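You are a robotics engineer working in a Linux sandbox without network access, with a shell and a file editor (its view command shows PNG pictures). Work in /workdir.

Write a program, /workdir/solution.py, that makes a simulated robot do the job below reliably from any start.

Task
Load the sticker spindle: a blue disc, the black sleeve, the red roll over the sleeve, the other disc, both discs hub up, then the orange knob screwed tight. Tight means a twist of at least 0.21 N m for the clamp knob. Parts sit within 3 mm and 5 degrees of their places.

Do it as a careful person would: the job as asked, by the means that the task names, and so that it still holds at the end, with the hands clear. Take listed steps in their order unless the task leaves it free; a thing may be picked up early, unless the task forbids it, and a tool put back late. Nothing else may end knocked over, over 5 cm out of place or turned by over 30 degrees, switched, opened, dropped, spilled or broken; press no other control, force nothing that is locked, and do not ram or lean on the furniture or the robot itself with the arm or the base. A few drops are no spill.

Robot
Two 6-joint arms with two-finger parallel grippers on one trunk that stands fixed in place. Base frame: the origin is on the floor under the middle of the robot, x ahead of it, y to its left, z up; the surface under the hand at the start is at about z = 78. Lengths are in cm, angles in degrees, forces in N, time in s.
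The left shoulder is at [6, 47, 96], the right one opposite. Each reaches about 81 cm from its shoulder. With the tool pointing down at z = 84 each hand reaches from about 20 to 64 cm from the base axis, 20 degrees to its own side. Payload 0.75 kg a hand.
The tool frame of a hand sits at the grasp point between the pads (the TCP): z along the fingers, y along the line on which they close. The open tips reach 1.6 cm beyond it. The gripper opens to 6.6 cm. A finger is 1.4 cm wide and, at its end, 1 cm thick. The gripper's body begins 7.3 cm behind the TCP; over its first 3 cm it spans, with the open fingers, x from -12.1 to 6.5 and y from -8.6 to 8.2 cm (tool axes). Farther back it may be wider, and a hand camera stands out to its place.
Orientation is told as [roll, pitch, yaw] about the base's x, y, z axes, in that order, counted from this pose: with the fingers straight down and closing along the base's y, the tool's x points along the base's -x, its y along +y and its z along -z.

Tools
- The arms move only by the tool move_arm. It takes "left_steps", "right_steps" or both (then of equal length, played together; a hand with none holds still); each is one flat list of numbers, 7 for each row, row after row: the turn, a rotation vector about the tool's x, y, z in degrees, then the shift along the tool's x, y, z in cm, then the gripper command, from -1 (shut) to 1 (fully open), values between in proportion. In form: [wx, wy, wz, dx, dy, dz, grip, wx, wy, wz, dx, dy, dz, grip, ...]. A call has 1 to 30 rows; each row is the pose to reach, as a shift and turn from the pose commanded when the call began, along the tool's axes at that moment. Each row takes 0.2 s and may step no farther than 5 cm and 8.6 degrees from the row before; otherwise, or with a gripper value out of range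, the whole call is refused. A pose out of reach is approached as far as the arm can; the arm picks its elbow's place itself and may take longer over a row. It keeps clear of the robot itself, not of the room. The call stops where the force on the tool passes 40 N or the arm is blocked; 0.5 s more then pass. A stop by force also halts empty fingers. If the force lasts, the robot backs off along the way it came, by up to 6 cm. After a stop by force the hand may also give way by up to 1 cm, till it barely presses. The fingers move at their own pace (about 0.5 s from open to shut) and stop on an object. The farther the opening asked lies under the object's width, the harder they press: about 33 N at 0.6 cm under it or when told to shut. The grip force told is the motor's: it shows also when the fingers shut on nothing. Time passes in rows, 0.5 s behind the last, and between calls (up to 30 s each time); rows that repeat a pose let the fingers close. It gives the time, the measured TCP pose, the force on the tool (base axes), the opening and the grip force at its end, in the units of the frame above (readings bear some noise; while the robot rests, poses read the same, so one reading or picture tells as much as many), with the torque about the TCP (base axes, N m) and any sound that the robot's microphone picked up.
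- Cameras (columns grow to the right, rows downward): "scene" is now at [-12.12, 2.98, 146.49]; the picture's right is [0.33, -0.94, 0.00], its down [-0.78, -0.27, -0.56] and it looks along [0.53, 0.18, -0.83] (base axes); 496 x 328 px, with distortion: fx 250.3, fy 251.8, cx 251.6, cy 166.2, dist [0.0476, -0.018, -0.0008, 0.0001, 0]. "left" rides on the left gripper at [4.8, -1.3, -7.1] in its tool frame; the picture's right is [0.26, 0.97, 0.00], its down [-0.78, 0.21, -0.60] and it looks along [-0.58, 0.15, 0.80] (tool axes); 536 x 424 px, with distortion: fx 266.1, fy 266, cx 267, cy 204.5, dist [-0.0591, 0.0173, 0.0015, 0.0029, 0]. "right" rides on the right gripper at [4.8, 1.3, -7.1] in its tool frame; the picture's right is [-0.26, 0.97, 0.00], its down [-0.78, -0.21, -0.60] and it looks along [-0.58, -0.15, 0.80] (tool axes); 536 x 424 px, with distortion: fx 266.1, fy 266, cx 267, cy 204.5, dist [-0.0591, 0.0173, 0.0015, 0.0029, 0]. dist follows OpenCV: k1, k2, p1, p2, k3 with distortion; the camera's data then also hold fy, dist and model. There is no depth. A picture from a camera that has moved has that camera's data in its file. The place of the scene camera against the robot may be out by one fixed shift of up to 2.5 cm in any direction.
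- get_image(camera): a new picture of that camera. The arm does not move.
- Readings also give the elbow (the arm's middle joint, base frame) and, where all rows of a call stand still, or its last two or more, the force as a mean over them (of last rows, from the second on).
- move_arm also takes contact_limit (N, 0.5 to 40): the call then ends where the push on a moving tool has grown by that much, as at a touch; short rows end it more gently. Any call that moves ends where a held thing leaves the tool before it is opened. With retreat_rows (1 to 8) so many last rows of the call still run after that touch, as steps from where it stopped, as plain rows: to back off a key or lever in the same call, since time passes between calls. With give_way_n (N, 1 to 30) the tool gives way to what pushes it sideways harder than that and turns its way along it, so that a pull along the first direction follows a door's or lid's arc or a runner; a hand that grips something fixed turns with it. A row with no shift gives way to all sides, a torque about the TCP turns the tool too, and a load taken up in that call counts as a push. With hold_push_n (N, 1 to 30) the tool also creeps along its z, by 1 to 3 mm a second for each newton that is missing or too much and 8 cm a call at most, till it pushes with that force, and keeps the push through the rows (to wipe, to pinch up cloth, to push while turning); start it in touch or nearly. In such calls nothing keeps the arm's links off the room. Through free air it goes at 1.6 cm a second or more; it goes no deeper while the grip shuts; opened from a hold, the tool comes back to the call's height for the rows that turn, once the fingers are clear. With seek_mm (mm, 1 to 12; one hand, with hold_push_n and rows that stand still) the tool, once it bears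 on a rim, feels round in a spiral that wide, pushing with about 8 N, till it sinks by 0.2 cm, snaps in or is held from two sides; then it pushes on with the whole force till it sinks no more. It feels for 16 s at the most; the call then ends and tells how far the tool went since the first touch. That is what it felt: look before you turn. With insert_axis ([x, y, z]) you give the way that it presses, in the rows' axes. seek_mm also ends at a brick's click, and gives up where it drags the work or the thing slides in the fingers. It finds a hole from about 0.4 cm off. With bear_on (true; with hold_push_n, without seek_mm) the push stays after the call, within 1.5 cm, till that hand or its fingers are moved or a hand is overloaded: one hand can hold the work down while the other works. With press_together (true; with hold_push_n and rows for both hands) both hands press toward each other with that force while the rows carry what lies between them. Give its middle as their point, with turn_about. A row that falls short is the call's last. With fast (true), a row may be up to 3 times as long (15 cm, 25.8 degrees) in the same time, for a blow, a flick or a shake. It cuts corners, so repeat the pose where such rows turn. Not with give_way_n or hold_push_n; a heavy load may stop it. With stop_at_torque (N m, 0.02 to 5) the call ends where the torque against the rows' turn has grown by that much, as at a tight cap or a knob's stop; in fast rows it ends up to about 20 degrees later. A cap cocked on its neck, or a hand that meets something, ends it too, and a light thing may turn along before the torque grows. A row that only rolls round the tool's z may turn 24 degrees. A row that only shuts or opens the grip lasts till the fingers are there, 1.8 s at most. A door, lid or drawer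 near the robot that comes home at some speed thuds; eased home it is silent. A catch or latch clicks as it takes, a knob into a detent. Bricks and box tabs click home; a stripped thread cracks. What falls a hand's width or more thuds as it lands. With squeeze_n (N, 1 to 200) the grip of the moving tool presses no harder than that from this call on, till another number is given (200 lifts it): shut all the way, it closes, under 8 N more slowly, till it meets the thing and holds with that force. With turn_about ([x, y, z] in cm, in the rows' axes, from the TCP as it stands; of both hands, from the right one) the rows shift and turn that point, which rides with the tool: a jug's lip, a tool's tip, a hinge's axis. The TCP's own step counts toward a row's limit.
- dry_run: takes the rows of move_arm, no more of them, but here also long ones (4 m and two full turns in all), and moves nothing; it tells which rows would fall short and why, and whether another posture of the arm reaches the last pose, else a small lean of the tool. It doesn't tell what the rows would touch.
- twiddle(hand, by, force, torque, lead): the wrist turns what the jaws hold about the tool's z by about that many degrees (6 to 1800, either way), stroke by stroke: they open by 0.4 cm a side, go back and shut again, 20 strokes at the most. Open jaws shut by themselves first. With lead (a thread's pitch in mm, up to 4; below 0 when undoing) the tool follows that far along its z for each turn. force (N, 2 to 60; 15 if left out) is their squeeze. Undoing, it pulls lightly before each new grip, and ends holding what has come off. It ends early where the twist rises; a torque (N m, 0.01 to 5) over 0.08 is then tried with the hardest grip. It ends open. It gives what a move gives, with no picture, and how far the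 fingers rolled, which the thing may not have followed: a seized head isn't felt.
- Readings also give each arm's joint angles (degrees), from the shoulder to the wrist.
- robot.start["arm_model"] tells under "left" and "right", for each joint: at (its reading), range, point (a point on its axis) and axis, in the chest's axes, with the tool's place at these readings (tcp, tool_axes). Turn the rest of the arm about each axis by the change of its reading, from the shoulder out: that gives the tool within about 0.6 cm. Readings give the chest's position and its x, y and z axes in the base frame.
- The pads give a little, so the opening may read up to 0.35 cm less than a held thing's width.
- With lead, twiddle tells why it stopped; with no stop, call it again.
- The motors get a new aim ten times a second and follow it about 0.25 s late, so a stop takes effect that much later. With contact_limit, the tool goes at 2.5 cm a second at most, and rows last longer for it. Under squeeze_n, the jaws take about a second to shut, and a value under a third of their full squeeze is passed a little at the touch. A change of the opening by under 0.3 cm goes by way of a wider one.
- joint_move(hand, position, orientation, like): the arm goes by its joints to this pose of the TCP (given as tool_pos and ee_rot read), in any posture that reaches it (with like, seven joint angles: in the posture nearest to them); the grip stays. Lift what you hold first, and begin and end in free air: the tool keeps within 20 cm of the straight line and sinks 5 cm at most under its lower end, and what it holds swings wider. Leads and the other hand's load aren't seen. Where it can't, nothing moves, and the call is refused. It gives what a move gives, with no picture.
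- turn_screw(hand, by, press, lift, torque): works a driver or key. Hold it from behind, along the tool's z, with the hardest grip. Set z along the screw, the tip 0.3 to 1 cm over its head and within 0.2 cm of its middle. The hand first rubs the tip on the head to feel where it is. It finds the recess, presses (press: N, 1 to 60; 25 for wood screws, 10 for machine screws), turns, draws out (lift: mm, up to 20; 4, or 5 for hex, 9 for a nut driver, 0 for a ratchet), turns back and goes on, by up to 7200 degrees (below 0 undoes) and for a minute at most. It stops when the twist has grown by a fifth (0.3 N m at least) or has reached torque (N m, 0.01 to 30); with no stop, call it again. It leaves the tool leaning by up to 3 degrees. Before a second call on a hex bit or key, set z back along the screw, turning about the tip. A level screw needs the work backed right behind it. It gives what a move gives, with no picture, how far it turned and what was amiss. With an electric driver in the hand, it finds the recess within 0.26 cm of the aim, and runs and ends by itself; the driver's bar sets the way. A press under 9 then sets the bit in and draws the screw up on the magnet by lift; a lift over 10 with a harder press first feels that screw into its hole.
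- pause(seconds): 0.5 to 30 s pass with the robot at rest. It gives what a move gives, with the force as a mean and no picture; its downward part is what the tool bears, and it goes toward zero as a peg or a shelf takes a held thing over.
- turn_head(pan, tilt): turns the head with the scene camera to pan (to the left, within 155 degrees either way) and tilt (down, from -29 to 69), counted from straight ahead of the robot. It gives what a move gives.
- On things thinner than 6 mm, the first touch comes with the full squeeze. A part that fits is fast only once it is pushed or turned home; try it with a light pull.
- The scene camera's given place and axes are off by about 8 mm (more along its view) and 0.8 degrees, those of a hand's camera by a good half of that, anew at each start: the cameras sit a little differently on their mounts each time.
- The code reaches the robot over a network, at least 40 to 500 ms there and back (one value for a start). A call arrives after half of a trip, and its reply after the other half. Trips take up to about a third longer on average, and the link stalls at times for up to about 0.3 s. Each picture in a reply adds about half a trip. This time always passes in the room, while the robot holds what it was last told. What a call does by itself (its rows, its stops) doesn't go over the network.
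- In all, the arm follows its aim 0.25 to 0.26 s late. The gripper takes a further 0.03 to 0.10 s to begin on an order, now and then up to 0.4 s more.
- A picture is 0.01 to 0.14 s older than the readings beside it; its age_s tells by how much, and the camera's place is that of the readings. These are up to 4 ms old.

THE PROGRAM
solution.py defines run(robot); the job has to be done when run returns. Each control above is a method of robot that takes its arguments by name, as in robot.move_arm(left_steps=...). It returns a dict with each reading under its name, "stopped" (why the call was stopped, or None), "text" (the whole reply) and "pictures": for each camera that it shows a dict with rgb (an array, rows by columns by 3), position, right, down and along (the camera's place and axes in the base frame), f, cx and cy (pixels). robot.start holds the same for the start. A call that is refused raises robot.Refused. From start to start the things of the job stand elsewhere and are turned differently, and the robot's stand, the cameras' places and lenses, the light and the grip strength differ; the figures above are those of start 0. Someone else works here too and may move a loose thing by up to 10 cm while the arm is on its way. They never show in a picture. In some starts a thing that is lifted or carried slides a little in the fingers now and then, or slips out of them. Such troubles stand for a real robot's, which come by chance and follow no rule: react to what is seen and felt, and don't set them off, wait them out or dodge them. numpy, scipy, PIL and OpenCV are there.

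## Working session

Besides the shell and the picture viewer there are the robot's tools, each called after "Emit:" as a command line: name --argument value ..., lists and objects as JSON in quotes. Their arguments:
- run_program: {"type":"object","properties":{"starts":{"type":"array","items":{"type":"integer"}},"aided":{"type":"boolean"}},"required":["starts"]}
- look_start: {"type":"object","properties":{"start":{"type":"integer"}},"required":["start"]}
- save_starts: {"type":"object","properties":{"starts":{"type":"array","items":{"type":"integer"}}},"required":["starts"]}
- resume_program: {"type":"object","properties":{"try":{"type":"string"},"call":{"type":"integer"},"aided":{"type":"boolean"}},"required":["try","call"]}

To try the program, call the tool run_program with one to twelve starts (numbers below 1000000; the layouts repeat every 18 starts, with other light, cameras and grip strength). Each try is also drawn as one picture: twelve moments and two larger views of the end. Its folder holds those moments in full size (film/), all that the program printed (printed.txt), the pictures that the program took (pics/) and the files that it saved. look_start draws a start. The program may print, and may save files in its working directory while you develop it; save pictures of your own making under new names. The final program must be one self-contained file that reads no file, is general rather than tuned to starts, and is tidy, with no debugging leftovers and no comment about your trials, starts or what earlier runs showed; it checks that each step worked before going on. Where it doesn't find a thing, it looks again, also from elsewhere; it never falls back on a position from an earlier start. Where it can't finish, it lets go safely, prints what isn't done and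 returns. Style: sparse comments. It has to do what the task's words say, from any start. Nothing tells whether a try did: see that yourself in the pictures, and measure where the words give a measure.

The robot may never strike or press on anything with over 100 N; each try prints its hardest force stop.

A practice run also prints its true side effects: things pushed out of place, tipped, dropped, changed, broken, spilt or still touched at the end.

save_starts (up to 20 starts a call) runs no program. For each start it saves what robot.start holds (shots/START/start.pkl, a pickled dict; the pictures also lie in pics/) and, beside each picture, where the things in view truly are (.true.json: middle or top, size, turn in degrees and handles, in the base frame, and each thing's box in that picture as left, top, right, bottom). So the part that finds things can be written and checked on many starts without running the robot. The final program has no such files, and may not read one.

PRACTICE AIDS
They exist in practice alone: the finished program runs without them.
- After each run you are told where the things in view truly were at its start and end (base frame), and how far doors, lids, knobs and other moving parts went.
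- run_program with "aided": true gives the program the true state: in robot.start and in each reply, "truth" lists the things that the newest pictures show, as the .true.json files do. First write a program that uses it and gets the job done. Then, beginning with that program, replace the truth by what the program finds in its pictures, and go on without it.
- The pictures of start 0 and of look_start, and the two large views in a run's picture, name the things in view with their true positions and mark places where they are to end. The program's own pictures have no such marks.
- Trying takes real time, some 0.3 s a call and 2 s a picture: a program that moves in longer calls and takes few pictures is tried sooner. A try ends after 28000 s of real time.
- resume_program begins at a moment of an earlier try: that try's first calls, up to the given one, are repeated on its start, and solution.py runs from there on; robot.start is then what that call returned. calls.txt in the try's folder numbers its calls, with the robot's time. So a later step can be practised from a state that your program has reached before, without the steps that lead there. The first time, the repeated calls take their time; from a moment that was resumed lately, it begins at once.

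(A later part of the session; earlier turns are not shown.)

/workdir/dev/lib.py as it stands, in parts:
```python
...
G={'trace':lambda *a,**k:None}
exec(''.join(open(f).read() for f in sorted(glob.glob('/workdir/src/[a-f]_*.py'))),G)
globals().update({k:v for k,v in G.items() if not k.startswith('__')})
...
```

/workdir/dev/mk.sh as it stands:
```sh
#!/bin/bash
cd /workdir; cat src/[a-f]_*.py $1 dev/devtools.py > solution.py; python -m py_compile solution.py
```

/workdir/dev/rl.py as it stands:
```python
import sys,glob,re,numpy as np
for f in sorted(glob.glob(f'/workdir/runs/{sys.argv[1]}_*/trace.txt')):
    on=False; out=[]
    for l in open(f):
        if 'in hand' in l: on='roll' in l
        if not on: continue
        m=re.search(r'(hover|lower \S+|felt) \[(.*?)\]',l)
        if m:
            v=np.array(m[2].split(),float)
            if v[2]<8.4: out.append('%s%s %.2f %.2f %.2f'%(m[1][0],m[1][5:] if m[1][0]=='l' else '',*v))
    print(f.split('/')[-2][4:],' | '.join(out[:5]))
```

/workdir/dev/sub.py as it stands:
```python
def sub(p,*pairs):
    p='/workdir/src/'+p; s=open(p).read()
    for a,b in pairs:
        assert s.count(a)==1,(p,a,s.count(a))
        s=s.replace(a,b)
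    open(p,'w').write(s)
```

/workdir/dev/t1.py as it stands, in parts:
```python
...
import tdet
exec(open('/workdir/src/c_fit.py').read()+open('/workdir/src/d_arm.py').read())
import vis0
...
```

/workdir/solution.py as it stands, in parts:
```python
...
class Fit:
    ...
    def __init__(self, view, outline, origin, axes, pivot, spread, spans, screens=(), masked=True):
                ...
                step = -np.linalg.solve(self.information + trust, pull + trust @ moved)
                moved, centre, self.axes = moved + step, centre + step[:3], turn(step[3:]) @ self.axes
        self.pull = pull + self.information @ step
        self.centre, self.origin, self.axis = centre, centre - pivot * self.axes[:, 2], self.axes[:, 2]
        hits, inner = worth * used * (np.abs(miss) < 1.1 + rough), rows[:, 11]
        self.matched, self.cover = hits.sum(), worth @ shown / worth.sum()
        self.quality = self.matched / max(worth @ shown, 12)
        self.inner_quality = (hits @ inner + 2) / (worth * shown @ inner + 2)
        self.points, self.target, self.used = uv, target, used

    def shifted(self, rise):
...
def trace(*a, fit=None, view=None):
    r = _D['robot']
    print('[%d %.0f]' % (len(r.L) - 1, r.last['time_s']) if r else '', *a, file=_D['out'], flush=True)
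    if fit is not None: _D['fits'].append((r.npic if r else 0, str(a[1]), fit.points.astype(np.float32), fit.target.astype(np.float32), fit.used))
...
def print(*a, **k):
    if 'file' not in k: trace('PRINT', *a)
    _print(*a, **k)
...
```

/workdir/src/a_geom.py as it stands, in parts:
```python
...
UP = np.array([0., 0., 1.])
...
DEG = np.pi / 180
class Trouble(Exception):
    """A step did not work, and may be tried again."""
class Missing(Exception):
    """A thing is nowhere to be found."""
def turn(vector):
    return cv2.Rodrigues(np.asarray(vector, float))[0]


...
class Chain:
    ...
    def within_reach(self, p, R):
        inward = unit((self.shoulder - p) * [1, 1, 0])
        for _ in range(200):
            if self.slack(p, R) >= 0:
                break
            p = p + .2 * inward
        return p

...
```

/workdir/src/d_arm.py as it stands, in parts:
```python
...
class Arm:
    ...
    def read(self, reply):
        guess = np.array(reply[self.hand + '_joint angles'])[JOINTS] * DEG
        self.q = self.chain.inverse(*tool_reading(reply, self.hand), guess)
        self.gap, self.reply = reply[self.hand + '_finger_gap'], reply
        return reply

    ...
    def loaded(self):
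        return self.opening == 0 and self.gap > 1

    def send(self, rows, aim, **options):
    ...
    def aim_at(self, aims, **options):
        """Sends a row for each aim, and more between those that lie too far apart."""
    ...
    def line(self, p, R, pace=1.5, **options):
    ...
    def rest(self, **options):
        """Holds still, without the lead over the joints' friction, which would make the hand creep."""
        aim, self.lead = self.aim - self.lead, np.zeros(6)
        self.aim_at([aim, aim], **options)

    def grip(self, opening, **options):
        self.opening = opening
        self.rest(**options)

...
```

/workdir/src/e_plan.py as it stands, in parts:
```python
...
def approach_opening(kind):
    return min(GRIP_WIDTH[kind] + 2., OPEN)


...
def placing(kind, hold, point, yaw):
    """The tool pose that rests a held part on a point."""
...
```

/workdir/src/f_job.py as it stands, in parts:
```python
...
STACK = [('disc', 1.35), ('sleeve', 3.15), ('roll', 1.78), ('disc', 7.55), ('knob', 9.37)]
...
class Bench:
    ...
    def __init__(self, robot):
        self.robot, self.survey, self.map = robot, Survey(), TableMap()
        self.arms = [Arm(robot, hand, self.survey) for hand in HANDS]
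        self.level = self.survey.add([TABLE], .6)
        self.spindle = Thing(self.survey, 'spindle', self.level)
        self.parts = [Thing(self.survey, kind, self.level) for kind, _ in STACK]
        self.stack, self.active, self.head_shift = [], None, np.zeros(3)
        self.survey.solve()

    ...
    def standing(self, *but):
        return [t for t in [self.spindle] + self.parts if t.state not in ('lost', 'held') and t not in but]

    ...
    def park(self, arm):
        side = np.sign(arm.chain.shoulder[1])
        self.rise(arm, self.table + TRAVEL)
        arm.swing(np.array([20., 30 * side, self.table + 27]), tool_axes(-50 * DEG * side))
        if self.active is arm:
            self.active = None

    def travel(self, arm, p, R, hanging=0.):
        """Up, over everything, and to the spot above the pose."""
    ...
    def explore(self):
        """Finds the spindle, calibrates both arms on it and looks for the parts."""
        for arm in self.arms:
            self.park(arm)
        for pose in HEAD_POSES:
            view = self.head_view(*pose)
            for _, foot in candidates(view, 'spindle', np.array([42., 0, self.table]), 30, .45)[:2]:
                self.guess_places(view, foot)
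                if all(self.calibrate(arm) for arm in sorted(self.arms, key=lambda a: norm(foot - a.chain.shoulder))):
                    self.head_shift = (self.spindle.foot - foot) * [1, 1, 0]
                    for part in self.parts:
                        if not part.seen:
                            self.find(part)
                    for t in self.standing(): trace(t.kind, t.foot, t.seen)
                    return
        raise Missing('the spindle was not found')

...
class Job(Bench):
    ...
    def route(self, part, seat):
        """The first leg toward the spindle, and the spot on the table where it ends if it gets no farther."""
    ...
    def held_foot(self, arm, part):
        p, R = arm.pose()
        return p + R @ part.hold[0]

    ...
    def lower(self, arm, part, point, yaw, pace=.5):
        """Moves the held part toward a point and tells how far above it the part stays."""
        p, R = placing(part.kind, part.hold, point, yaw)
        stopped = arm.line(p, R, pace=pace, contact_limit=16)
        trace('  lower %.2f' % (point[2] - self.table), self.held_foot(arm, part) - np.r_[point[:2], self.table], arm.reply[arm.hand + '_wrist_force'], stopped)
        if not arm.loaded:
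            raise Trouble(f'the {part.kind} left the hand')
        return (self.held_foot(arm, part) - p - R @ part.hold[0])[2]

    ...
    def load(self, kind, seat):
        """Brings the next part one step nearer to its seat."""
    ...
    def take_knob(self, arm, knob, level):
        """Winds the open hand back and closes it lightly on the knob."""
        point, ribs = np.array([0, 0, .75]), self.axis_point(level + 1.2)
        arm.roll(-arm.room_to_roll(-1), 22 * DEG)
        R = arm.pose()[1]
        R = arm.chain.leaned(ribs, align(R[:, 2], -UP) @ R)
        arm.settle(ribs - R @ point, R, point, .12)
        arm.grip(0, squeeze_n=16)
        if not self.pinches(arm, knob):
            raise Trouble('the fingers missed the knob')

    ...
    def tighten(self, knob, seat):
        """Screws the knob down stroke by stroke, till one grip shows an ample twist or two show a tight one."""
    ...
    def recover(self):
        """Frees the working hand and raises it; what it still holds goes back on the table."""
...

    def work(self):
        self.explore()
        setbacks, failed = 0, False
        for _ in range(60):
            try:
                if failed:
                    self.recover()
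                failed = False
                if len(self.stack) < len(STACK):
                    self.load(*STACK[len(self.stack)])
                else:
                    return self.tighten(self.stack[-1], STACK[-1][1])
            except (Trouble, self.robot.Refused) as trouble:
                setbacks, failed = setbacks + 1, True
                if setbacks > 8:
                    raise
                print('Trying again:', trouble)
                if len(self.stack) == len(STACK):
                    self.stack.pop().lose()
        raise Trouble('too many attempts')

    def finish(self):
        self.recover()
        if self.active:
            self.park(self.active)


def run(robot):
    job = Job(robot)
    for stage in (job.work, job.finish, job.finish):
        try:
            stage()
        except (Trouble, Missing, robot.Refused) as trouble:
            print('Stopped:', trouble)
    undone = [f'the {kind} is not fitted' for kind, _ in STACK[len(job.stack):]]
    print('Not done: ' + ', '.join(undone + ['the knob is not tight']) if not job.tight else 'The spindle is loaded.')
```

View /workdir/dev/z.png

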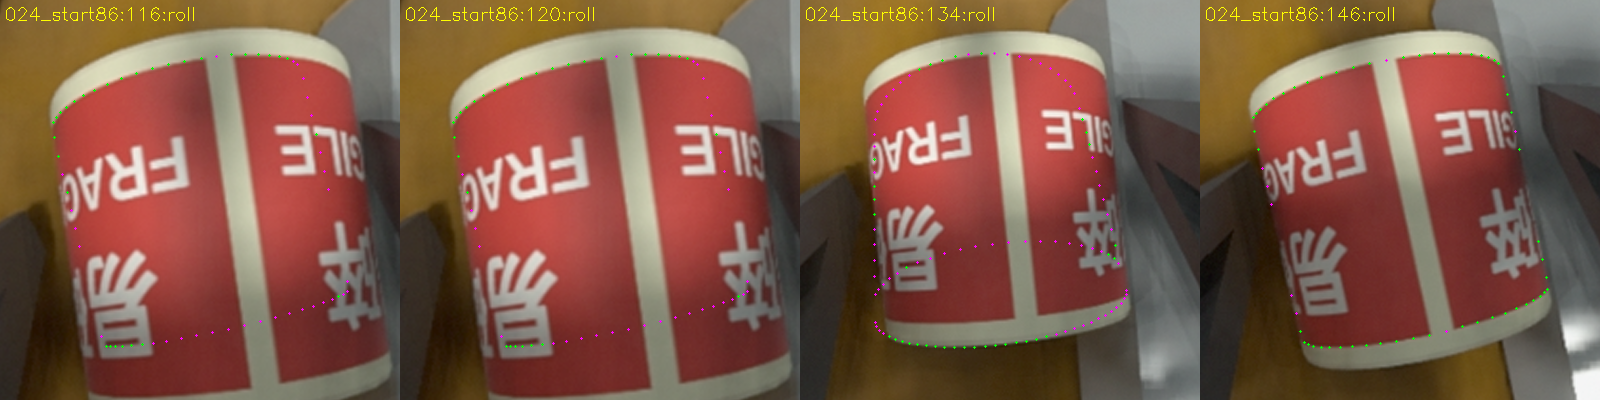

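```bash
cd /workdir; cp -r src src_v5; cat > /tmp/e6.py <<'EOF'
import sys; sys.path.insert(0,'/workdir/dev')
from sub import sub
sub('d_arm.py',
('''        """Holds still, without the lead over the joints' friction, which would make the hand creep."""
        aim, self.lead = self.aim - self.lead, np.zeros(6)
        self.aim_at([aim, aim], **options)
''','''        self.send(np.zeros((2, 6)), self.aim, **options)

    def relax(self):
        """Drops the lead over the joints' friction, which makes the hand creep while the wrist turns."""
        self.aim_at([self.aim - self.lead])
        self.lead = np.zeros(6)
'''))
sub('f_job.py',
('''        arm.grip(0, squeeze_n=16)
''','''        arm.relax()
        arm.grip(0, squeeze_n=16)
'''),
('''    def work(self):
        self.explore()
        setbacks, failed = 0, False
        for _ in range(60):
            try:
                if failed:
                    self.recover()
                failed = False
                if len(self.stack) < len(STACK):
                    self.load(*STACK[len(self.stack)])
                else:
                    return self.tighten(self.stack[-1], STACK[-1][1])
            except (Trouble, self.robot.Refused) as trouble:
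                setbacks, failed = setbacks + 1, True
                if setbacks > 8:
                    raise
''','''    def work(self):
        setbacks, failed = 0, False
        for _ in range(60):
            try:
                if failed:
                    self.recover()
                failed = False
                if not self.explored:
                    self.explore()
                elif len(self.stack) < len(STACK):
                    self.load(*STACK[len(self.stack)])
                else:
                    return self.tighten(self.stack[-1], STACK[-1][1])
            except (Trouble, self.robot.Refused) as trouble:
                setbacks, failed = setbacks + 1, True
                if setbacks > 10:
                    raise
'''),
('''    def finish(self):
        self.recover()
        if self.active:
            self.park(self.active)


def run(robot):
    job = Job(robot)
    for stage in (job.work, job.finish, job.finish):
        try:
            stage()
        except (Trouble, Missing, robot.Refused) as trouble:
            print('Stopped:', trouble)
    undone = [f'the {kind} is not fitted' for kind, _ in STACK[len(job.stack):]]
    print('Not done: ' + ', '.join(undone + ['the knob is not tight']) if not job.tight else 'The spindle is loaded.')''',
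'''    def withdraw(self):
        """Lets go and takes the working hand away."""
        for _ in range(3):
            try:
                if self.active:
                    self.recover()
                    self.park(self.active)
            except (Trouble, self.robot.Refused) as trouble:
                print('The hand is not yet clear:', trouble)


def run(robot):
    job = Job(robot)
    try:
        job.work()
    except Exception as trouble:
        print('Stopped:', trouble)
    job.withdraw()
    if job.tight:
        print('The spindle is loaded and the knob is tight.')
    else:
        undone = [f'the {kind} is not fitted' for kind, _ in STACK[len(job.stack):]]
        print('Not done:', ', '.join(undone + ['the knob is not tight']))'''),
('''        self.stack, self.active, self.head_shift = [], None, np.zeros(3)
''','''        self.stack, self.active, self.explored, self.head_shift = [], None, False, np.zeros(3)
'''),
('''                    for t in self.standing(): trace(t.kind, t.foot, t.seen)
''','''                    for t in self.standing(): trace(t.kind, t.foot, t.seen)
                    self.explored = True
'''),
)
EOF
python /tmp/e6.py; cat > dev/final.py <<'EOF'
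import glob,re,py_compile
s=''.join(open(f).read() for f in sorted(glob.glob('/workdir/src/[a-f]_*.py')))
s=''.join(l for l in s.splitlines(True) if 'trace(' not in l)
for a,b in (("        stopped = arm.line(p, R, pace=pace, contact_limit=16)","        arm.line(p, R, pace=pace, contact_limit=16)"),
            ("        self.points, self.target, self.used = uv, target, used\n","")):
    assert s.count(a)==1,a
    s=s.replace(a,b)
open('/workdir/solution.py','w').write(s.rstrip('\n')+'\n')
py_compile.compile('/workdir/solution.py',doraise=True)
EOF
python dev/final.py; python dev/lint.py solution.py | grep -v 'unused local'; wc solution.py; dev/mk.sh
```

```text
unused top {'run'}
unused attrs set()
unknown self attrs set()
long lines []
 1638  9878 77423 solution.py
```

Emit:
run_program --starts '[74,75,77,79,82,84]'

```text
start 74: the program ran to its end; ended at 378 s after 266 calls; force stops 0; side effects: none; picture: runs/025_start74/film.png
truly, at the start (base frame, cm): guide disc middle [37.2, 18.2, 78.9], turned 151.0 degrees; core sleeve middle [52.5, 16.6, 80.2], turned 74.0 degrees; sticker roll middle [42.9, -6.5, 80.8], turned 164.0 degrees; guide disc middle [54.5, 26.9, 78.9], turned -105.0 degrees; clamp knob middle [39.3, 3.4, 78.9], turned -65.0 degrees; parcel scale tare button middle [62.6, -10.0, 84.4], slid to -0.0 (shut 0.0, open 0.2)
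truly, at the end (base frame, cm): guide disc middle [47.2, 7.5, 80.3], turned 150.0 degrees; sticker roll middle [47.1, 7.5, 82.6], turned 180.0 degrees; guide disc middle [47.2, 7.5, 86.5], turned -141.0 degrees; clamp knob middle [47.2, 7.5, 88.3], turned -138.0 degrees
truly, parts that move: parcel scale tare button slides from 0 (shut) to 2 (open) mm: -0 at the start, -0 to -0 on the way, -0 at the end; feed key slides from 0 (shut) to 3 (open) mm: -0 at the start, -0 to -0 on the way, -0 at the end; mode dial turns from -40 (shut) to 40 (open) degrees: -40 at the start, -40 to -40 on the way, -40 at the end; undo key slides from 0 (shut) to 3 (open) mm: -0 at the start, -0 to -0 on the way, -0 at the end; printer lid turns from 0 (shut) to 105 (open) degrees: -0 at the start, -0 to -0 on the way, -0 at the end; print key slides from 0 (shut) to 3 (open) mm: -0 at the start, -0 to -0 on the way, -0 at the end
Trying again: the left arm was stopped on its way up
The spindle is loaded and the knob is tight.

start 75: the program ran to its end; ended at 430 s after 237 calls; force stops 0; side effects: none; picture: runs/025_start75/film.png
truly, at the start (base frame, cm): guide disc middle [34.1, 11.9, 78.9], turned -85.0 degrees; core sleeve middle [51.3, 7.3, 80.2], turned 89.0 degrees; sticker roll middle [35.0, -16.0, 80.8], turned -152.0 degrees; guide disc middle [46.5, 15.8, 78.9], turned -167.0 degrees; clamp knob middle [27.0, -6.6, 78.9], turned 104.0 degrees; parcel scale tare button middle [52.6, -20.0, 84.4], slid to -0.0 (shut 0.0, open 0.2)
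truly, at the end (base frame, cm): guide disc middle [37.2, -2.5, 80.3], turned -83.0 degrees; sticker roll middle [37.1, -2.4, 82.6], turned -137.0 degrees; guide disc middle [37.2, -2.6, 86.5], turned 172.0 degrees; clamp knob middle [37.2, -2.5, 88.3], turned 83.0 degrees; parcel scale tare button middle [52.6, -20.0, 84.4], slid to -0.0 (shut 0.0, open 0.2)
truly, parts that move: parcel scale tare button slides from 0 (shut) to 2 (open) mm: -0 at the start, -0 to -0 on the way, -0 at the end; feed key slides from 0 (shut) to 3 (open) mm: -0 at the start, -0 to -0 on the way, -0 at the end; mode dial turns from -40 (shut) to 40 (open) degrees: -40 at the start, -40 to -40 on the way, -40 at the end; undo key slides from 0 (shut) to 3 (open) mm: -0 at the start, -0 to -0 on the way, -0 at the end; printer lid turns from 0 (shut) to 105 (open) degrees: -0 at the start, -0 to -0 on the way, -0 at the end; print key slides from 0 (shut) to 3 (open) mm: -0 at the start, -0 to -0 on the way, -0 at the end
The spindle is loaded and the knob is tight.

start 77: the program ran to its end; ended at 359 s after 248 calls; force stops 0; side effects: none; picture: runs/025_start77/film.png
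truly, at the start (base frame, cm): guide disc middle [26.7, -9.3, 78.9], turned -38.0 degrees; core sleeve middle [44.4, -27.2, 80.2], turned 21.0 degrees; sticker roll middle [30.3, -24.3, 80.8], turned 146.0 degrees; guide disc middle [32.2, 15.1, 78.9], turned -163.0 degrees; clamp knob middle [45.5, -13.4, 78.9], turned -155.0 degrees; parcel scale tare button middle [52.6, -30.0, 84.4], slid to -0.0 (shut 0.0, open 0.2); rubber stamp middle [61.0, -51.0, 90.9], turned -80.0 degrees; parcel scale middle [64.5, -24.0, 97.0], turned -90.0 degrees
truly, at the end (base frame, cm): guide disc middle [37.2, -12.5, 80.3], turned -38.0 degrees; core sleeve middle [37.2, -12.5, 83.4], turned 29.0 degrees; sticker roll middle [37.3, -12.5, 82.6], turned 149.0 degrees; guide disc middle [37.2, -12.6, 86.5], turned -178.0 degrees; clamp knob middle [37.2, -12.5, 88.3], turned 76.0 degrees; parcel scale tare button middle [52.6, -30.0, 84.4], slid to -0.0 (shut 0.0, open 0.2)
truly, parts that move: parcel scale tare button slides from 0 (shut) to 2 (open) mm: -0 at the start, -0 to -0 on the way, -0 at the end; feed key slides from 0 (shut) to 3 (open) mm: -0 at the start, -0 to -0 on the way, -0 at the end
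The spindle is loaded and the knob is tight.

start 79: the program ran to its end; ended at 438 s after 235 calls; force stops 0; side effects: none; picture: runs/025_start79/film.png
truly, at the start (base frame, cm): guide disc middle [34.9, 5.0, 78.9], turned 94.0 degrees; core sleeve middle [34.1, -6.7, 80.2], turned -99.0 degrees; sticker roll middle [39.0, -24.3, 80.8], turned -37.0 degrees; guide disc middle [50.5, 10.1, 78.9], turned -58.0 degrees; clamp knob middle [50.2, -9.3, 78.9], turned 38.0 degrees; parcel scale tare button middle [57.6, -25.0, 84.4], slid to -0.0 (shut 0.0, open 0.2); parcel scale middle [69.5, -19.0, 97.0], turned -90.0 degrees
truly, at the end (base frame, cm): guide disc middle [42.2, -7.5, 80.3], turned 79.0 degrees; sticker roll middle [42.2, -7.5, 82.6], turned -23.0 degrees; guide disc middle [42.2, -7.5, 86.5], turned -74.0 degrees; clamp knob middle [42.2, -7.5, 88.3], turned -46.0 degrees; parcel scale tare button middle [57.6, -25.0, 84.4], slid to -0.0 (shut 0.0, open 0.2)
truly, parts that move: parcel scale tare button slides from 0 (shut) to 2 (open) mm: -0 at the start, -0 to -0 on the way, -0 at the end; mode dial turns from -40 (shut) to 40 (open) degrees: -40 at the start, -40 to -40 on the way, -40 at the end; undo key slides from 0 (shut) to 3 (open) mm: -0 at the start, -0 to -0 on the way, -0 at the end; feed key slides from 0 (shut) to 3 (open) mm: -0 at the start, -0 to -0 on the way, -0 at the end; print key slides from 0 (shut) to 3 (open) mm: -0 at the start, -0 to -0 on the way, -0 at the end
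The spindle is loaded and the knob is tight.

start 82: the program ran to its end; ended at 348 s after 232 calls; force stops 0; side effects: none; picture: runs/025_start82/film.png
truly, at the start (base frame, cm): guide disc middle [28.9, -4.4, 78.9], turned -10.0 degrees; core sleeve middle [45.3, -8.3, 80.2], turned 178.0 degrees; sticker roll middle [53.3, -5.4, 80.8], turned -26.0 degrees; guide disc middle [34.9, 13.1, 78.9], turned 91.0 degrees; clamp knob middle [31.7, -21.3, 78.9], turned -68.0 degrees; parcel scale tare button middle [52.6, -30.0, 84.4], slid to -0.0 (shut 0.0, open 0.2); parcel scale middle [64.5, -24.0, 97.0], turned -90.0 degrees; rubber stamp middle [61.0, -51.0, 90.9], turned -80.0 degrees
truly, at the end (base frame, cm): guide disc middle [37.2, -12.5, 80.3], turned -26.0 degrees; core sleeve middle [37.2, -12.5, 83.4], turned -166.0 degrees; sticker roll middle [37.2, -12.6, 82.6], turned -26.0 degrees; guide disc middle [37.2, -12.6, 86.5], turned 76.0 degrees; clamp knob middle [37.2, -12.5, 88.3], turned -84.0 degrees; parcel scale tare button middle [52.6, -30.0, 84.4], slid to -0.0 (shut 0.0, open 0.2)
truly, parts that move: parcel scale tare button slides from 0 (shut) to 2 (open) mm: -0 at the start, -0 to -0 on the way, -0 at the end; feed key slides from 0 (shut) to 3 (open) mm: -0 at the start, -0 to -0 on the way, -0 at the end; mode dial turns from -40 (shut) to 40 (open) degrees: -40 at the start, -40 to -40 on the way, -40 at the end; undo key slides from 0 (shut) to 3 (open) mm: -0 at the start, -0 to -0 on the way, -0 at the end; printer lid turns from 0 (shut) to 105 (open) degrees: -0 at the start, -0 to -0 on the way, -0 at the end; print key slides from 0 (shut) to 3 (open) mm: -0 at the start, -0 to -0 on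 the way, -0 at the end
The spindle is loaded and the knob is tight.

start 84: the program ran to its end; ended at 422 s after 266 calls; force stops 0; side effects: none; picture: runs/025_start84/film.png
truly, at the start (base frame, cm): guide disc middle [38.8, 20.9, 78.9], turned -160.0 degrees; core sleeve middle [32.8, 2.7, 80.2], turned -179.0 degrees; sticker roll middle [38.3, 9.0, 80.8], turned -6.0 degrees; guide disc middle [50.5, 13.0, 78.9], turned -1.0 degrees; clamp knob middle [46.2, -22.5, 78.9], turned -42.0 degrees; parcel scale tare button middle [57.6, -20.0, 84.4], slid to -0.0 (shut 0.0, open 0.2); parcel scale middle [69.5, -14.0, 97.0], turned -90.0 degrees
truly, at the end (base frame, cm): guide disc middle [42.2, -2.5, 86.5], turned -175.0 degrees; sticker roll middle [42.1, -2.5, 82.6], turned -19.0 degrees; guide disc middle [42.2, -2.5, 80.3], turned -36.0 degrees; clamp knob middle [42.2, -2.5, 88.3], turned 171.0 degrees; parcel scale tare button middle [57.6, -20.0, 84.4], slid to -0.0 (shut 0.0, open 0.2)
truly, parts that move: parcel scale tare button slides from 0 (shut) to 2 (open) mm: -0 at the start, -0 to -0 on the way, -0 at the end; mode dial turns from -40 (shut) to 40 (open) degrees: -40 at the start, -40 to -40 on the way, -40 at the end; feed key slides from 0 (shut) to 3 (open) mm: -0 at the start, -0 to -0 on the way, -0 at the end; undo key slides from 0 (shut) to 3 (open) mm: -0 at the start, -0 to -0 on the way, -0 at the end; print key slides from 0 (shut) to 3 (open) mm: -0 at the start, -0 to -0 on the way, -0 at the end
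The spindle is loaded and the knob is tight.
```

```bash
cd /workdir; python dev/rl.py 025; grep -B3 -A1 'Trying again' runs/025_start74/trace.txt | cut -c1-140; grep -h cinch runs/025_*/trace.txt | cut -c1-110; du -sh runs; df -h /workdir | tail -1
```

```text
start74 h -0.00 0.09 7.98 | l 6.75 -0.19 -0.05 6.74 | l 2.48 0.08 -0.08 3.16 | l 1.88 0.19 -0.15 3.13 | h 0.03 -0.02 3.74
start75 h -0.00 -0.05 7.89 | l 6.75 0.02 0.02 7.66 | l 6.75 0.20 0.32 7.50 | f 0.13 0.46 1.83
start77 h 0.00 0.22 8.20 | l 6.75 -0.19 0.08 7.61 | l 6.75 0.10 0.31 7.52 | f -0.04 0.10 3.17 | l 1.88 0.06 -0.01 1.81
start79 h -0.05 0.01 8.13 | l 6.75 0.12 -0.02 7.63 | l 6.75 0.12 -0.02 7.63 | f 0.07 0.05 1.93
start82 h 0.03 -0.04 7.99 | l 6.75 -0.14 -0.01 6.56 | l 2.48 0.08 -0.04 2.62 | l 1.88 0.01 -0.07 1.88
start84 h -0.03 0.02 8.04 | l 6.75 0.20 -0.32 7.55 | l 6.75 0.13 -0.25 7.50 | f 0.01 -0.10 3.24 | l 2.48 -0.13 0.20 1.87
[99 132] in hand roll q 0.89 cover 0.94 [ 1.54 -0.03  3.94] [ 0.04 -0.01  0.09] [-0.32  0.17  0.14] gap 6.59
[102 134] in hand roll q 0.88 cover 0.75 [1.56 0.02 3.9 ] [ 0.04  0.02 -0.04] [-0.33  0.27  0.15] gap 5.38
[103 136] STOP stopped in row 7 (left hand): the held thing left the tool; the comman []
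[103 136] PRINT Trying again: the left arm was stopped on its way up
[108 146] right disc fitted q 0.86 cover 0.84 [-0.14 -0.07  0.08]
[258 363] cinch [0.   0.17 0.22 0.29 0.31 0.41] 0.04 31.7
[230 414] cinch [0.   0.14 0.21 0.28 0.35] 0.04 30.9
[231 332] cinch [0.   0.17 0.24 0.28 0.29 0.22 0.13] 0.04 31.5
[240 344] cinch [0.   0.35 0.29] 0.04 32.0
[228 422] cinch [0.   0.19 0.28 0.35] 0.03800370680677375 31.5
[225 334] cinch [0.   0.17 0.25 0.24 0.35 0.4 ] 0.05692867285035974 31.9
[258 406] cinch [0.   0.1  0.11 0.14 0.17 0.21 0.25 0.28 0.31 0.4 ] 0.03623457729370459 30.2
2.7G	runs
/dev/vda        252G  4.2G   77G   6% /
```

```bash
cd /workdir; python - <<'EOF'
import glob,re
tot=0
for f in sorted(glob.glob('/workdir/runs/0*/trace.txt')):
    L=open(f).read().split('\n'); tot+=1
    for i,l in enumerate(L):
        if ('held thing left' in l or 'left the hand' in l) and 'cinch' not in L[i+1]:
            if 'left the hand' in l and 'held thing left' in ''.join(L[i-3:i]): continue
            prev=[x for x in L[:i] if 'in hand' in x][-1]; route=[x for x in L[:i] if 'route' in x][-1]
            if any('DROP' in x for x in L[i-3:i]): continue
            g=re.findall(r'cinch.*\] \S+ (\S+)',open(f).read())
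            print(f.split('/')[-2], re.sub(r'\s+',' ',l)[:34],'|',re.sub(r'\s+',' ',prev.split('in hand')[1])[:100],'|',re.sub(r'\s+',' ',route.split(' ',5)[-1])[:28],g[:1])
print(tot)
EOF
```

```text
014_start40 [119 173] STOP stopped in row 12 ( |  disc q 0.92 cover 0.79 [0.73 0.03 3.28] [0.21 0.03 0.94] [-0.21 0.8 0.01] gap 2.22 | left [ 12. -18.76 -58.13] No []
015_start58 [92 168] STOP stopped in row 4 (ri |  roll q 0.85 cover 0.93 [ 0.21 -0.11 4.45] [-0.07 -0.08 -0.06] [-0.4 -0.39 0. ] gap 6.61 | right [ 0. 60. 60.] None []
020_start71 [103 196] STOP stopped in row 7 (l |  roll q 0.90 cover 0.84 [ 0.19 -0. 4.02] [-0. -0. 0.01] [ 0.01 -0.32 -0. ] gap 5.48 | left [ 0. -60. -45.] None []
022_start3 [188 330] STOP stopped in row 4 (r |  roll q 0.76 cover 0.89 [ 2.65 -0.02 -1.26] [0.02 0.07 0.11] [ 0.13 -0.56 0.12] gap 6.59 | right [ 137. 0. -165.] [32.  ['32.4']
022_start3 [209 374] STOP stopped in row 15 ( |  roll q 0.61 cover 0.82 [ 2.57 0.05 -1.5 ] [ 0.01 0. -0.02] [-0.17 -0.25 -0.17] gap 5.35 | right [ 137. 0. -165.] [32.  ['32.4']
022_start5 [139 201] STOP stopped in row 6 (r |  roll q 0.89 cover 0.84 [ 0.45 -0.02 4.28] [ 0.03 -0.02 0.01] [ 0.22 -0.08 -0. ] gap 5.35 | right [ 0. 45. 45.] None []
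022_start5 [156 223] STOP stopped in row 6 (r |  roll q 0.89 cover 0.83 [ 0.21 -0.01 4.11] [-0. -0.01 0. ] [ 0.02 -0.26 0. ] gap 5.38 | right [ 0. 45. 45.] None []
024_start78 [98 130] STOP stopped in row 1 (le |  roll q 0.49 cover 0.84 [-1.42 -0.03 6.18] [-1.8 -0.03 2. ] [ 0.44 -20.25 -0. ] gap 4.36 | left [ 0. -60. -45.] None ['25.0']
024_start86 [105 178] STOP stopped in row 10 ( |  roll q 0.86 cover 0.80 [2.35 0.02 3.71] [-0.01 0.01 0.01] [-0.08 -0.14 0.06] gap 5.51 | left [ 36. -45. -60.] None ['31.7']
025_start74 [103 136] STOP stopped in row 7 (l |  roll q 0.88 cover 0.75 [1.56 0.02 3.9 ] [ 0.04 0.02 -0.04] [-0.33 0.27 0.15] gap 5.38 | left [ 24. -60. -45.] None ['31.7']
78
```

```bash
cd /workdir; cat > dev/x6.py <<'EOF'


# experiment: the roll is let fall once, askew; the run ends when it is fitted
class Job(Job):
    def thread(self, arm, part, rest, yaw):
        if part.kind != 'roll' or 'dropped' in self.__dict__:
            return super().thread(arm, part, rest, yaw)
        self.dropped = True
        rng = np.random.default_rng(int(abs(self.robot.start['left_tool_pos'][0] * 1000)))
        spot = part.foot + rng.uniform(0, .5) * (self.spindle.foot - part.foot)
        p, R = placing(part.kind, part.hold, spot + rng.uniform(7, 12) * UP, yaw)
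        R = R @ turn([0, rng.choice([-1, 1]) * rng.uniform(28, 40) * DEG, 0])
        self.travel(arm, p, R)
        arm.line(arm.chain.within_reach(p, R), R)
        trace('DROP', part.kind, self.held_foot(arm, part) - self.spindle.foot)
        arm.grip(approach_opening(part.kind))
        raise Trouble('dropped for the test')
    def load(self, kind, seat):
        if len(self.stack) == 3: raise Missing('end of test')
        return super().load(kind, seat)
EOF
dev/mk.sh dev/x6.py
```

```text
(no output)
```

Emit:
run_program --starts '[0,4,6,7,8,11,12,13,14,16]'

```text
start 0: the program ran to its end; ended at 238 s after 154 calls; force stops 0; side effects: none; picture: runs/026_start0/film.png
truly, at the start (base frame, cm): guide disc middle [40.4, 24.9, 78.9], turned -178.0 degrees; core sleeve middle [47.8, -9.0, 80.2], turned 129.0 degrees; sticker roll middle [36.0, -14.3, 80.8], turned 6.0 degrees; guide disc middle [38.1, 13.0, 78.9], turned -90.0 degrees; clamp knob middle [32.7, 2.1, 78.9], turned 161.0 degrees; parcel scale tare button middle [57.6, -15.0, 84.4], slid to -0.0 (shut 0.0, open 0.2); parcel scale middle [69.5, -9.0, 97.0], turned -90.0 degrees; rubber stamp middle [66.0, -36.0, 90.9], turned -80.0 degrees
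truly, at the end (base frame, cm): guide disc middle [40.4, 24.9, 78.9], turned -178.0 degrees; core sleeve middle [42.2, 2.5, 83.4], turned 159.0 degrees; sticker roll middle [42.1, 2.5, 82.6], turned 39.0 degrees; guide disc middle [42.1, 2.5, 80.3], turned -91.0 degrees; clamp knob middle [32.7, 2.1, 78.9], turned 161.0 degrees
truly, parts that move: parcel scale tare button slides from 0 (shut) to 2 (open) mm: -0 at the start, -0 to -0 on the way, -0 at the end
Trying again: dropped for the test
Stopped: end of test
Not done: the disc is not fitted, the knob is not fitted, the knob is not tight

start 4: the program ran to its end; ended at 185 s after 138 calls; force stops 0; side effects: none; picture: runs/026_start4/film.png
truly, at the start (base frame, cm): guide disc middle [39.8, 24.5, 78.9], turned -92.0 degrees; core sleeve middle [37.1, -13.0, 80.2], turned -135.0 degrees; sticker roll middle [28.3, -16.2, 80.8], turned -28.0 degrees; guide disc middle [40.1, 12.5, 78.9], turned 107.0 degrees; clamp knob middle [48.6, 4.7, 78.9], turned 121.0 degrees; parcel scale tare button middle [52.6, -20.0, 84.4], slid to -0.0 (shut 0.0, open 0.2)
truly, at the end (base frame, cm): guide disc middle [39.8, 24.5, 78.9], turned -92.0 degrees; core sleeve middle [37.2, -2.5, 83.4], turned -120.0 degrees; sticker roll middle [37.2, -2.4, 82.6], turned -29.0 degrees; guide disc middle [37.2, -2.5, 80.3], turned 92.0 degrees; clamp knob middle [48.6, 4.7, 78.9], turned 121.0 degrees; parcel scale tare button middle [52.6, -20.0, 84.4], slid to -0.0 (shut 0.0, open 0.2); rubber stamp middle [61.0, -41.0, 90.9], turned -80.0 degrees
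truly, parts that move: parcel scale tare button slides from 0 (shut) to 2 (open) mm: -0 at the start, -0 to -0 on the way, -0 at the end
Trying again: dropped for the test
Stopped: end of test
Not done: the disc is not fitted, the knob is not fitted, the knob is not tight

start 6: the program ran to its end; ended at 254 s after 155 calls; force stops 1, the hardest at 40 N; side effects: none; picture: runs/026_start6/film.png
truly, at the start (base frame, cm): guide disc middle [30.6, 25.7, 78.9], turned 117.0 degrees; core sleeve middle [45.5, -7.1, 80.2], turned 64.0 degrees; sticker roll middle [37.4, 0.9, 80.8], turned -75.0 degrees; guide disc middle [44.9, 25.3, 78.9], turned 13.0 degrees; clamp knob middle [29.1, 3.4, 78.9], turned -104.0 degrees; parcel scale tare button middle [52.6, -5.0, 84.4], slid to -0.0 (shut 0.0, open 0.2); parcel scale middle [64.5, 1.0, 97.0], turned -90.0 degrees; rubber stamp middle [61.0, -26.0, 90.9], turned -80.0 degrees
truly, at the end (base frame, cm): guide disc middle [37.2, 12.5, 80.3], turned 117.0 degrees; core sleeve middle [37.2, 12.5, 83.4], turned 76.0 degrees; sticker roll middle [37.2, 12.6, 82.6], turned -44.0 degrees; guide disc middle [44.9, 25.3, 78.9], turned 13.0 degrees; clamp knob middle [29.1, 3.4, 78.9], turned -104.0 degrees; rubber stamp middle [61.0, -26.0, 90.9], turned -80.0 degrees
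truly, parts that move: parcel scale tare button slides from 0 (shut) to 2 (open) mm: -0 at the start, -0 to -0 on the way, -0 at the end
Trying again: dropped for the test
Stopped: end of test
Not done: the disc is not fitted, the knob is not fitted, the knob is not tight

start 7: the program ran to its end; ended at 254 s after 148 calls; force stops 0; side effects: none; picture: runs/026_start7/film.png
truly, at the start (base frame, cm): guide disc middle [34.9, 5.0, 78.9], turned 94.0 degrees; core sleeve middle [34.1, -6.7, 80.2], turned -99.0 degrees; sticker roll middle [39.0, -24.3, 80.8], turned -37.0 degrees; guide disc middle [50.5, 10.1, 78.9], turned -58.0 degrees; clamp knob middle [50.2, -9.3, 78.9], turned 38.0 degrees; parcel scale tare button middle [57.6, -25.0, 84.4], slid to -0.0 (shut 0.0, open 0.2)
truly, at the end (base frame, cm): guide disc middle [42.2, -7.5, 80.3], turned 77.0 degrees; core sleeve middle [42.2, -7.5, 83.4], turned -62.0 degrees; sticker roll middle [42.3, -7.5, 82.6], turned -59.0 degrees; guide disc middle [50.5, 10.1, 78.9], turned -58.0 degrees; clamp knob middle [50.2, -9.3, 78.9], turned 38.0 degrees; parcel scale tare button middle [57.6, -25.0, 84.4], slid to -0.0 (shut 0.0, open 0.2)
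truly, parts that move: parcel scale tare button slides from 0 (shut) to 2 (open) mm: -0 at the start, -0 to -0 on the way, -0 at the end; feed key slides from 0 (shut) to 3 (open) mm: -0 at the start, -0 to -0 on the way, -0 at the end
Trying again: dropped for the test
Stopped: end of test
Not done: the disc is not fitted, the knob is not fitted, the knob is not tight

start 8: the program ran to its end; ended at 244 s after 159 calls; force stops 0; side effects: none; picture: runs/026_start8/film.png
truly, at the start (base frame, cm): guide disc middle [36.4, 13.2, 78.9], turned -159.0 degrees; core sleeve middle [48.6, -3.5, 80.2], turned 93.0 degrees; sticker roll middle [49.4, -20.9, 80.8], turned -94.0 degrees; guide disc middle [49.3, 7.0, 78.9], turned -127.0 degrees; clamp knob middle [36.3, -2.9, 78.9], turned -52.0 degrees; parcel scale tare button middle [57.6, -25.0, 84.4], slid to -0.0 (shut 0.0, open 0.2); parcel scale middle [69.5, -19.0, 97.0], turned -90.0 degrees
truly, at the end (base frame, cm): guide disc middle [36.4, 13.2, 78.9], turned -159.0 degrees; core sleeve middle [42.2, -7.5, 83.4], turned 58.0 degrees; sticker roll middle [42.1, -7.5, 82.6], turned -152.0 degrees; guide disc middle [42.2, -7.5, 80.3], turned -138.0 degrees; clamp knob middle [36.3, -2.9, 78.9], turned -52.0 degrees; parcel scale tare button middle [57.6, -25.0, 84.4], slid to -0.0 (shut 0.0, open 0.2)
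truly, parts that move: parcel scale tare button slides from 0 (shut) to 2 (open) mm: -0 at the start, -0 to -0 on the way, -0 at the end; mode dial turns from -40 (shut) to 40 (open) degrees: -40 at the start, -40 to -40 on the way, -40 at the end; undo key slides from 0 (shut) to 3 (open) mm: -0 at the start, -0 to -0 on the way, -0 at the end; feed key slides from 0 (shut) to 3 (open) mm: -0 at the start, -0 to -0 on the way, -0 at the end
Trying again: dropped for the test
Stopped: end of test
Not done: the disc is not fitted, the knob is not fitted, the knob is not tight

start 11: the program ran to its end; ended at 209 s after 150 calls; force stops 0; side effects: none; picture: runs/026_start11/film.png
truly, at the start (base frame, cm): guide disc middle [36.5, 16.4, 78.9], turned 154.0 degrees; core sleeve middle [51.2, 11.4, 80.2], turned 165.0 degrees; sticker roll middle [44.5, -8.3, 80.8], turned 27.0 degrees; guide disc middle [43.1, 30.2, 78.9], turned -163.0 degrees; clamp knob middle [36.7, -9.8, 78.9], turned -151.0 degrees; parcel scale tare button middle [57.6, -15.0, 84.4], slid to -0.0 (shut 0.0, open 0.2)
truly, at the end (base frame, cm): guide disc middle [42.2, 2.5, 80.3], turned 155.0 degrees; core sleeve middle [42.2, 2.5, 83.4], turned 161.0 degrees; sticker roll middle [42.1, 2.5, 82.6], turned 31.0 degrees; guide disc middle [43.1, 30.2, 78.9], turned -163.0 degrees; clamp knob middle [36.7, -9.8, 78.9], turned -151.0 degrees
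truly, parts that move: parcel scale tare button slides from 0 (shut) to 2 (open) mm: -0 at the start, -0 to -0 on the way, -0 at the end; mode dial turns from -40 (shut) to 40 (open) degrees: -40 at the start, -40 to -40 on the way, -40 at the end; feed key slides from 0 (shut) to 3 (open) mm: -0 at the start, -0 to -0 on the way, -0 at the end; undo key slides from 0 (shut) to 3 (open) mm: -0 at the start, -0 to -0 on the way, -0 at the end
Trying again: dropped for the test
Stopped: end of test
Not done: the disc is not fitted, the knob is not fitted, the knob is not tight

start 12: the program ran to its end; ended at 224 s after 155 calls; force stops 0; side effects: none; picture: runs/026_start12/film.png
truly, at the start (base frame, cm): guide disc middle [38.8, 20.9, 78.9], turned -160.0 degrees; core sleeve middle [32.8, 2.7, 80.2], turned -179.0 degrees; sticker roll middle [38.3, 9.0, 80.8], turned -6.0 degrees; guide disc middle [50.5, 13.0, 78.9], turned -1.0 degrees; clamp knob middle [46.2, -22.5, 78.9], turned -42.0 degrees; parcel scale tare button middle [57.6, -20.0, 84.4], slid to -0.0 (shut 0.0, open 0.2); parcel scale middle [69.5, -14.0, 97.0], turned -90.0 degrees
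truly, at the end (base frame, cm): guide disc middle [38.8, 20.9, 78.9], turned -160.0 degrees; core sleeve middle [42.2, -2.5, 83.4], turned 172.0 degrees; sticker roll middle [42.2, -2.4, 82.6], turned -33.0 degrees; guide disc middle [42.1, -2.5, 80.3], turned -30.0 degrees; clamp knob middle [46.2, -22.5, 78.9], turned -42.0 degrees
truly, parts that move: parcel scale tare button slides from 0 (shut) to 2 (open) mm: -0 at the start, -0 to -0 on the way, -0 at the end; mode dial turns from -40 (shut) to 40 (open) degrees: -40 at the start, -40 to -40 on the way, -40 at the end; feed key slides from 0 (shut) to 3 (open) mm: -0 at the start, -0 to -0 on the way, -0 at the end; undo key slides from 0 (shut) to 3 (open) mm: -0 at the start, -0 to -0 on the way, -0 at the end; print key slides from 0 (shut) to 3 (open) mm: -0 at the start, -0 to -0 on the way, -0 at the end
Trying again: dropped for the test
Stopped: end of test
Not done: the disc is not fitted, the knob is not fitted, the knob is not tight

start 13: the program ran to its end; ended at 221 s after 139 calls; force stops 0; side effects: none; picture: runs/026_start13/film.png
truly, at the start (base frame, cm): guide disc middle [34.3, 21.5, 78.9], turned -132.0 degrees; core sleeve middle [30.7, 12.1, 80.2], turned 87.0 degrees; sticker roll middle [34.3, -9.8, 80.8], turned -117.0 degrees; guide disc middle [47.4, 16.7, 78.9], turned 21.0 degrees; clamp knob middle [27.3, -5.5, 78.9], turned -99.0 degrees; parcel scale tare button middle [52.6, -15.0, 84.4], slid to -0.0 (shut 0.0, open 0.2); parcel scale middle [64.5, -9.0, 97.0], turned -90.0 degrees; rubber stamp middle [61.0, -36.0, 90.9], turned -80.0 degrees
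truly, at the end (base frame, cm): guide disc middle [34.3, 21.5, 78.9], turned -132.0 degrees; core sleeve middle [37.1, 2.5, 83.4], turned 75.0 degrees; sticker roll middle [37.2, 2.5, 82.6], turned -105.0 degrees; guide disc middle [37.2, 2.5, 80.3], turned -10.0 degrees; clamp knob middle [27.3, -5.5, 78.9], turned -99.0 degrees; parcel scale tare button middle [52.6, -15.0, 84.4], slid to -0.0 (shut 0.0, open 0.2); rubber stamp middle [61.0, -36.0, 90.9], turned -80.0 degrees
truly, parts that move: parcel scale tare button slides from 0 (shut) to 2 (open) mm: -0 at the start, -0 to -0 on the way, -0 at the end; mode dial turns from -40 (shut) to 40 (open) degrees: -40 at the start, -40 to -40 on the way, -40 at the end; feed key slides from 0 (shut) to 3 (open) mm: -0 at the start, -0 to -0 on the way, -0 at the end; undo key slides from 0 (shut) to 3 (open) mm: -0 at the start, -0 to -0 on the way, -0 at the end; print key slides from 0 (shut) to 3 (open) mm: -0 at the start, -0 to -0 on the way, -0 at the end
Trying again: the right arm was stopped on its way
Stopped: end of test
Not done: the disc is not fitted, the knob is not fitted, the knob is not tight

start 14: the program ran to its end; ended at 301 s after 192 calls; force stops 0; side effects: none; picture: runs/026_start14/film.png
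truly, at the start (base frame, cm): guide disc middle [46.2, 22.7, 78.9], turned 69.0 degrees; core sleeve middle [37.1, 22.9, 80.2], turned 141.0 degrees; sticker roll middle [53.3, -4.8, 80.8], turned 79.0 degrees; guide disc middle [56.1, 35.3, 78.9], turned -164.0 degrees; clamp knob middle [56.1, 21.6, 78.9], turned 145.0 degrees; parcel scale tare button middle [62.6, -5.0, 84.4], slid to -0.0 (shut 0.0, open 0.2)
truly, at the end (base frame, cm): guide disc middle [47.2, 12.5, 80.3], turned 57.0 degrees; core sleeve middle [47.2, 12.5, 83.4], turned 151.0 degrees; sticker roll middle [47.2, 12.4, 82.6], turned 62.0 degrees; guide disc middle [56.1, 35.3, 78.9], turned -164.0 degrees; clamp knob middle [56.1, 21.6, 78.9], turned 145.0 degrees
truly, parts that move: parcel scale tare button slides from 0 (shut) to 2 (open) mm: -0 at the start, -0 to -0 on the way, -0 at the end
Trying again: the left arm was stopped on its way up
Trying again: the left arm was stopped on its way up
Trying again: dropped for the test
Stopped: end of test
Not done: the disc is not fitted, the knob is not fitted, the knob is not tight

start 16: the program ran to its end; ended at 219 s after 148 calls; force stops 0; side effects: none; picture: runs/026_start16/film.png
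truly, at the start (base frame, cm): guide disc middle [32.7, 8.3, 78.9], turned -170.0 degrees; core sleeve middle [28.1, -21.1, 80.2], turned -46.0 degrees; sticker roll middle [38.2, -19.1, 80.8], turned 179.0 degrees; guide disc middle [34.0, 25.0, 78.9], turned -129.0 degrees; clamp knob middle [43.8, -7.9, 78.9], turned -67.0 degrees; parcel scale tare button middle [52.6, -20.0, 84.4], slid to -0.0 (shut 0.0, open 0.2); parcel scale middle [64.5, -14.0, 97.0], turned -90.0 degrees; rubber stamp middle [61.0, -41.0, 90.9], turned -80.0 degrees
truly, at the end (base frame, cm): guide disc middle [37.2, -2.5, 80.3], turned 176.0 degrees; core sleeve middle [37.2, -2.5, 83.4], turned -30.0 degrees; sticker roll middle [37.3, -2.6, 82.6], turned -152.0 degrees; guide disc middle [34.0, 25.0, 78.9], turned -129.0 degrees; clamp knob middle [43.8, -7.9, 78.9], turned -67.0 degrees; parcel scale tare button middle [52.6, -20.0, 84.4], slid to -0.0 (shut 0.0, open 0.2); rubber stamp middle [61.0, -41.0, 90.9], turned -80.0 degrees
truly, parts that move: parcel scale tare button slides from 0 (shut) to 2 (open) mm: -0 at the start, -0 to -0 on the way, -0 at the end
Trying again: dropped for the test
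Stopped: end of test
Not done: the disc is not fitted, the knob is not fitted, the knob is not tight
```

```bash
cd /workdir; for s in 0 4 6 7 8 11 12 13 14 16; do echo -n "$s: "; grep -E 'route roll|AGAIN roll' runs/026_start$s/trace.txt | sed -e 's/^.*route roll [0-9.]* //' -e 's/^.*AGAIN.*/A/' -e 's/  */ /g' | cut -c1-12 | tr '\n' '|'; echo; done; grep -B5 -A4 'passed its limit' runs/026_start6/trace.txt | sed 's/  */ /g' | cut -c1-150; grep -B3 'stopped on its way' runs/026_start1[34]/trace.txt | sed 's/  */ /g' | cut -c16-170
```

```text
0: right [18. 4|right [18. 4|
4: right [ 0. 6|right [ 0. 6|
6: left [ 0. -6|left [ 0. -6|
7: right [ 0. 3|right [ 0. 7|
8: right [ 0. 1|right [ 0. 1|
11: right [18. 4|right [18. 9|
12: left [ 18. -|left [ 18. -|
13: right [12. 6|right [12. 6|
14: left [ 36. -|left [ 36. -|left [ 36. -|left [ 24. -|
16: right [ 0. 4|right [ 0. 4|
[26 56] left disc loose q 1.00 cover 0.82 [-0.23 -0.13 0.09]
[28 60] left spindle loose q 0.79 cover 0.45 [ 0.04 -0.04 0.13]
[28 60] left disc loose q 0.97 cover 0.88 [0.02 0.01 0.1 ]
[28 60] left disc loose q 1.00 cover 0.25 [ 0.02 -0.06 0.14]
[32 65] in hand disc q 0.96 cover 0.84 [ 0.08 -0.03 2.05] [-0.16 -0.04 -0.08] [-0.41 -0.46 0. ] gap 4.39
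[33 66] STOP stopped in row 1 (left hand): the force on the tool passed its limit a ['stops so far: 1, the hardest at 40 N']
[35 68] in hand disc q 0.94 cover 0.71 [0.07 0.01 2.05] [-0.01 0.01 -0.01] [-0.27 -0.46 0. ] gap 2.23
[37 71] in hand disc q 0.94 cover 0.71 [0.07 0.01 2.05] [-0. 0. 0.] [-0.25 -0.46 0. ] gap 2.23
[39 74] in hand disc q 0.93 cover 0.71 [0.06 0.01 2.06] [-0.01 0.01 0.01] [-0.26 -0.32 0. ] gap 2.23
[41 76] in hand disc q 0.93 cover 0.71 [0.06 0.01 2.05] [-0. 0. -0.] [-0.29 -0.39 0. ] gap 2.23
3/trace.txt-[90 149] in hand roll q 0.96 cover 0.83 [ 0.91 -0.01 4.08] [-0. -0.01 -0.04] [-0.08 0.18 0.02] gap 5.56
3/trace.txt-[92 152] in hand roll q 0.18 cover 0.67 [1.24 0.02 5.44] [0.35 0.04 1.35] [-0.11 -0.75 0.02] gap 2.54
3/trace.txt-[93 153] STOP stopped in row 1 (right hand): the held thing left the tool; the comma []
3/trace.txt:[93 153] PRINT Trying again: the right arm was stopped on its way

4/trace.txt-[100 147] STOP stopped in row 7 (left hand): the force on the tool changed by as much []
4/trace.txt-[105 152] in hand roll q 0.91 cover 0.91 [2.76 0.06 3.95] [ 0.11 -0.08 -0.01] [-0.09 0.19 0.06] gap 6.56
4/trace.txt-[107 157] STOP stopped in row 4 (left hand): the held thing left the tool; the comman []
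4/trace.txt:[107 157] PRINT Trying again: the left arm was stopped on its way up

4/trace.txt-[123 188] in hand roll q 0.95 cover 0.95 [2.31 0.14 3.79] [0.04 0.07 0.03] [-0.1 0.15 0.07] gap 6.59
4/trace.txt-[126 191] in hand roll q 0.95 cover 0.81 [2.32 0.03 3.77] [ 0.03 0.03 -0.03] [-0.28 0.32 0.2 ] gap 5.42
4/trace.txt-[127 194] STOP stopped in row 7 (left hand): the held thing left the tool; the comman []
4/trace.txt:[127 194] PRINT Trying again: the left arm was stopped on its way up
```

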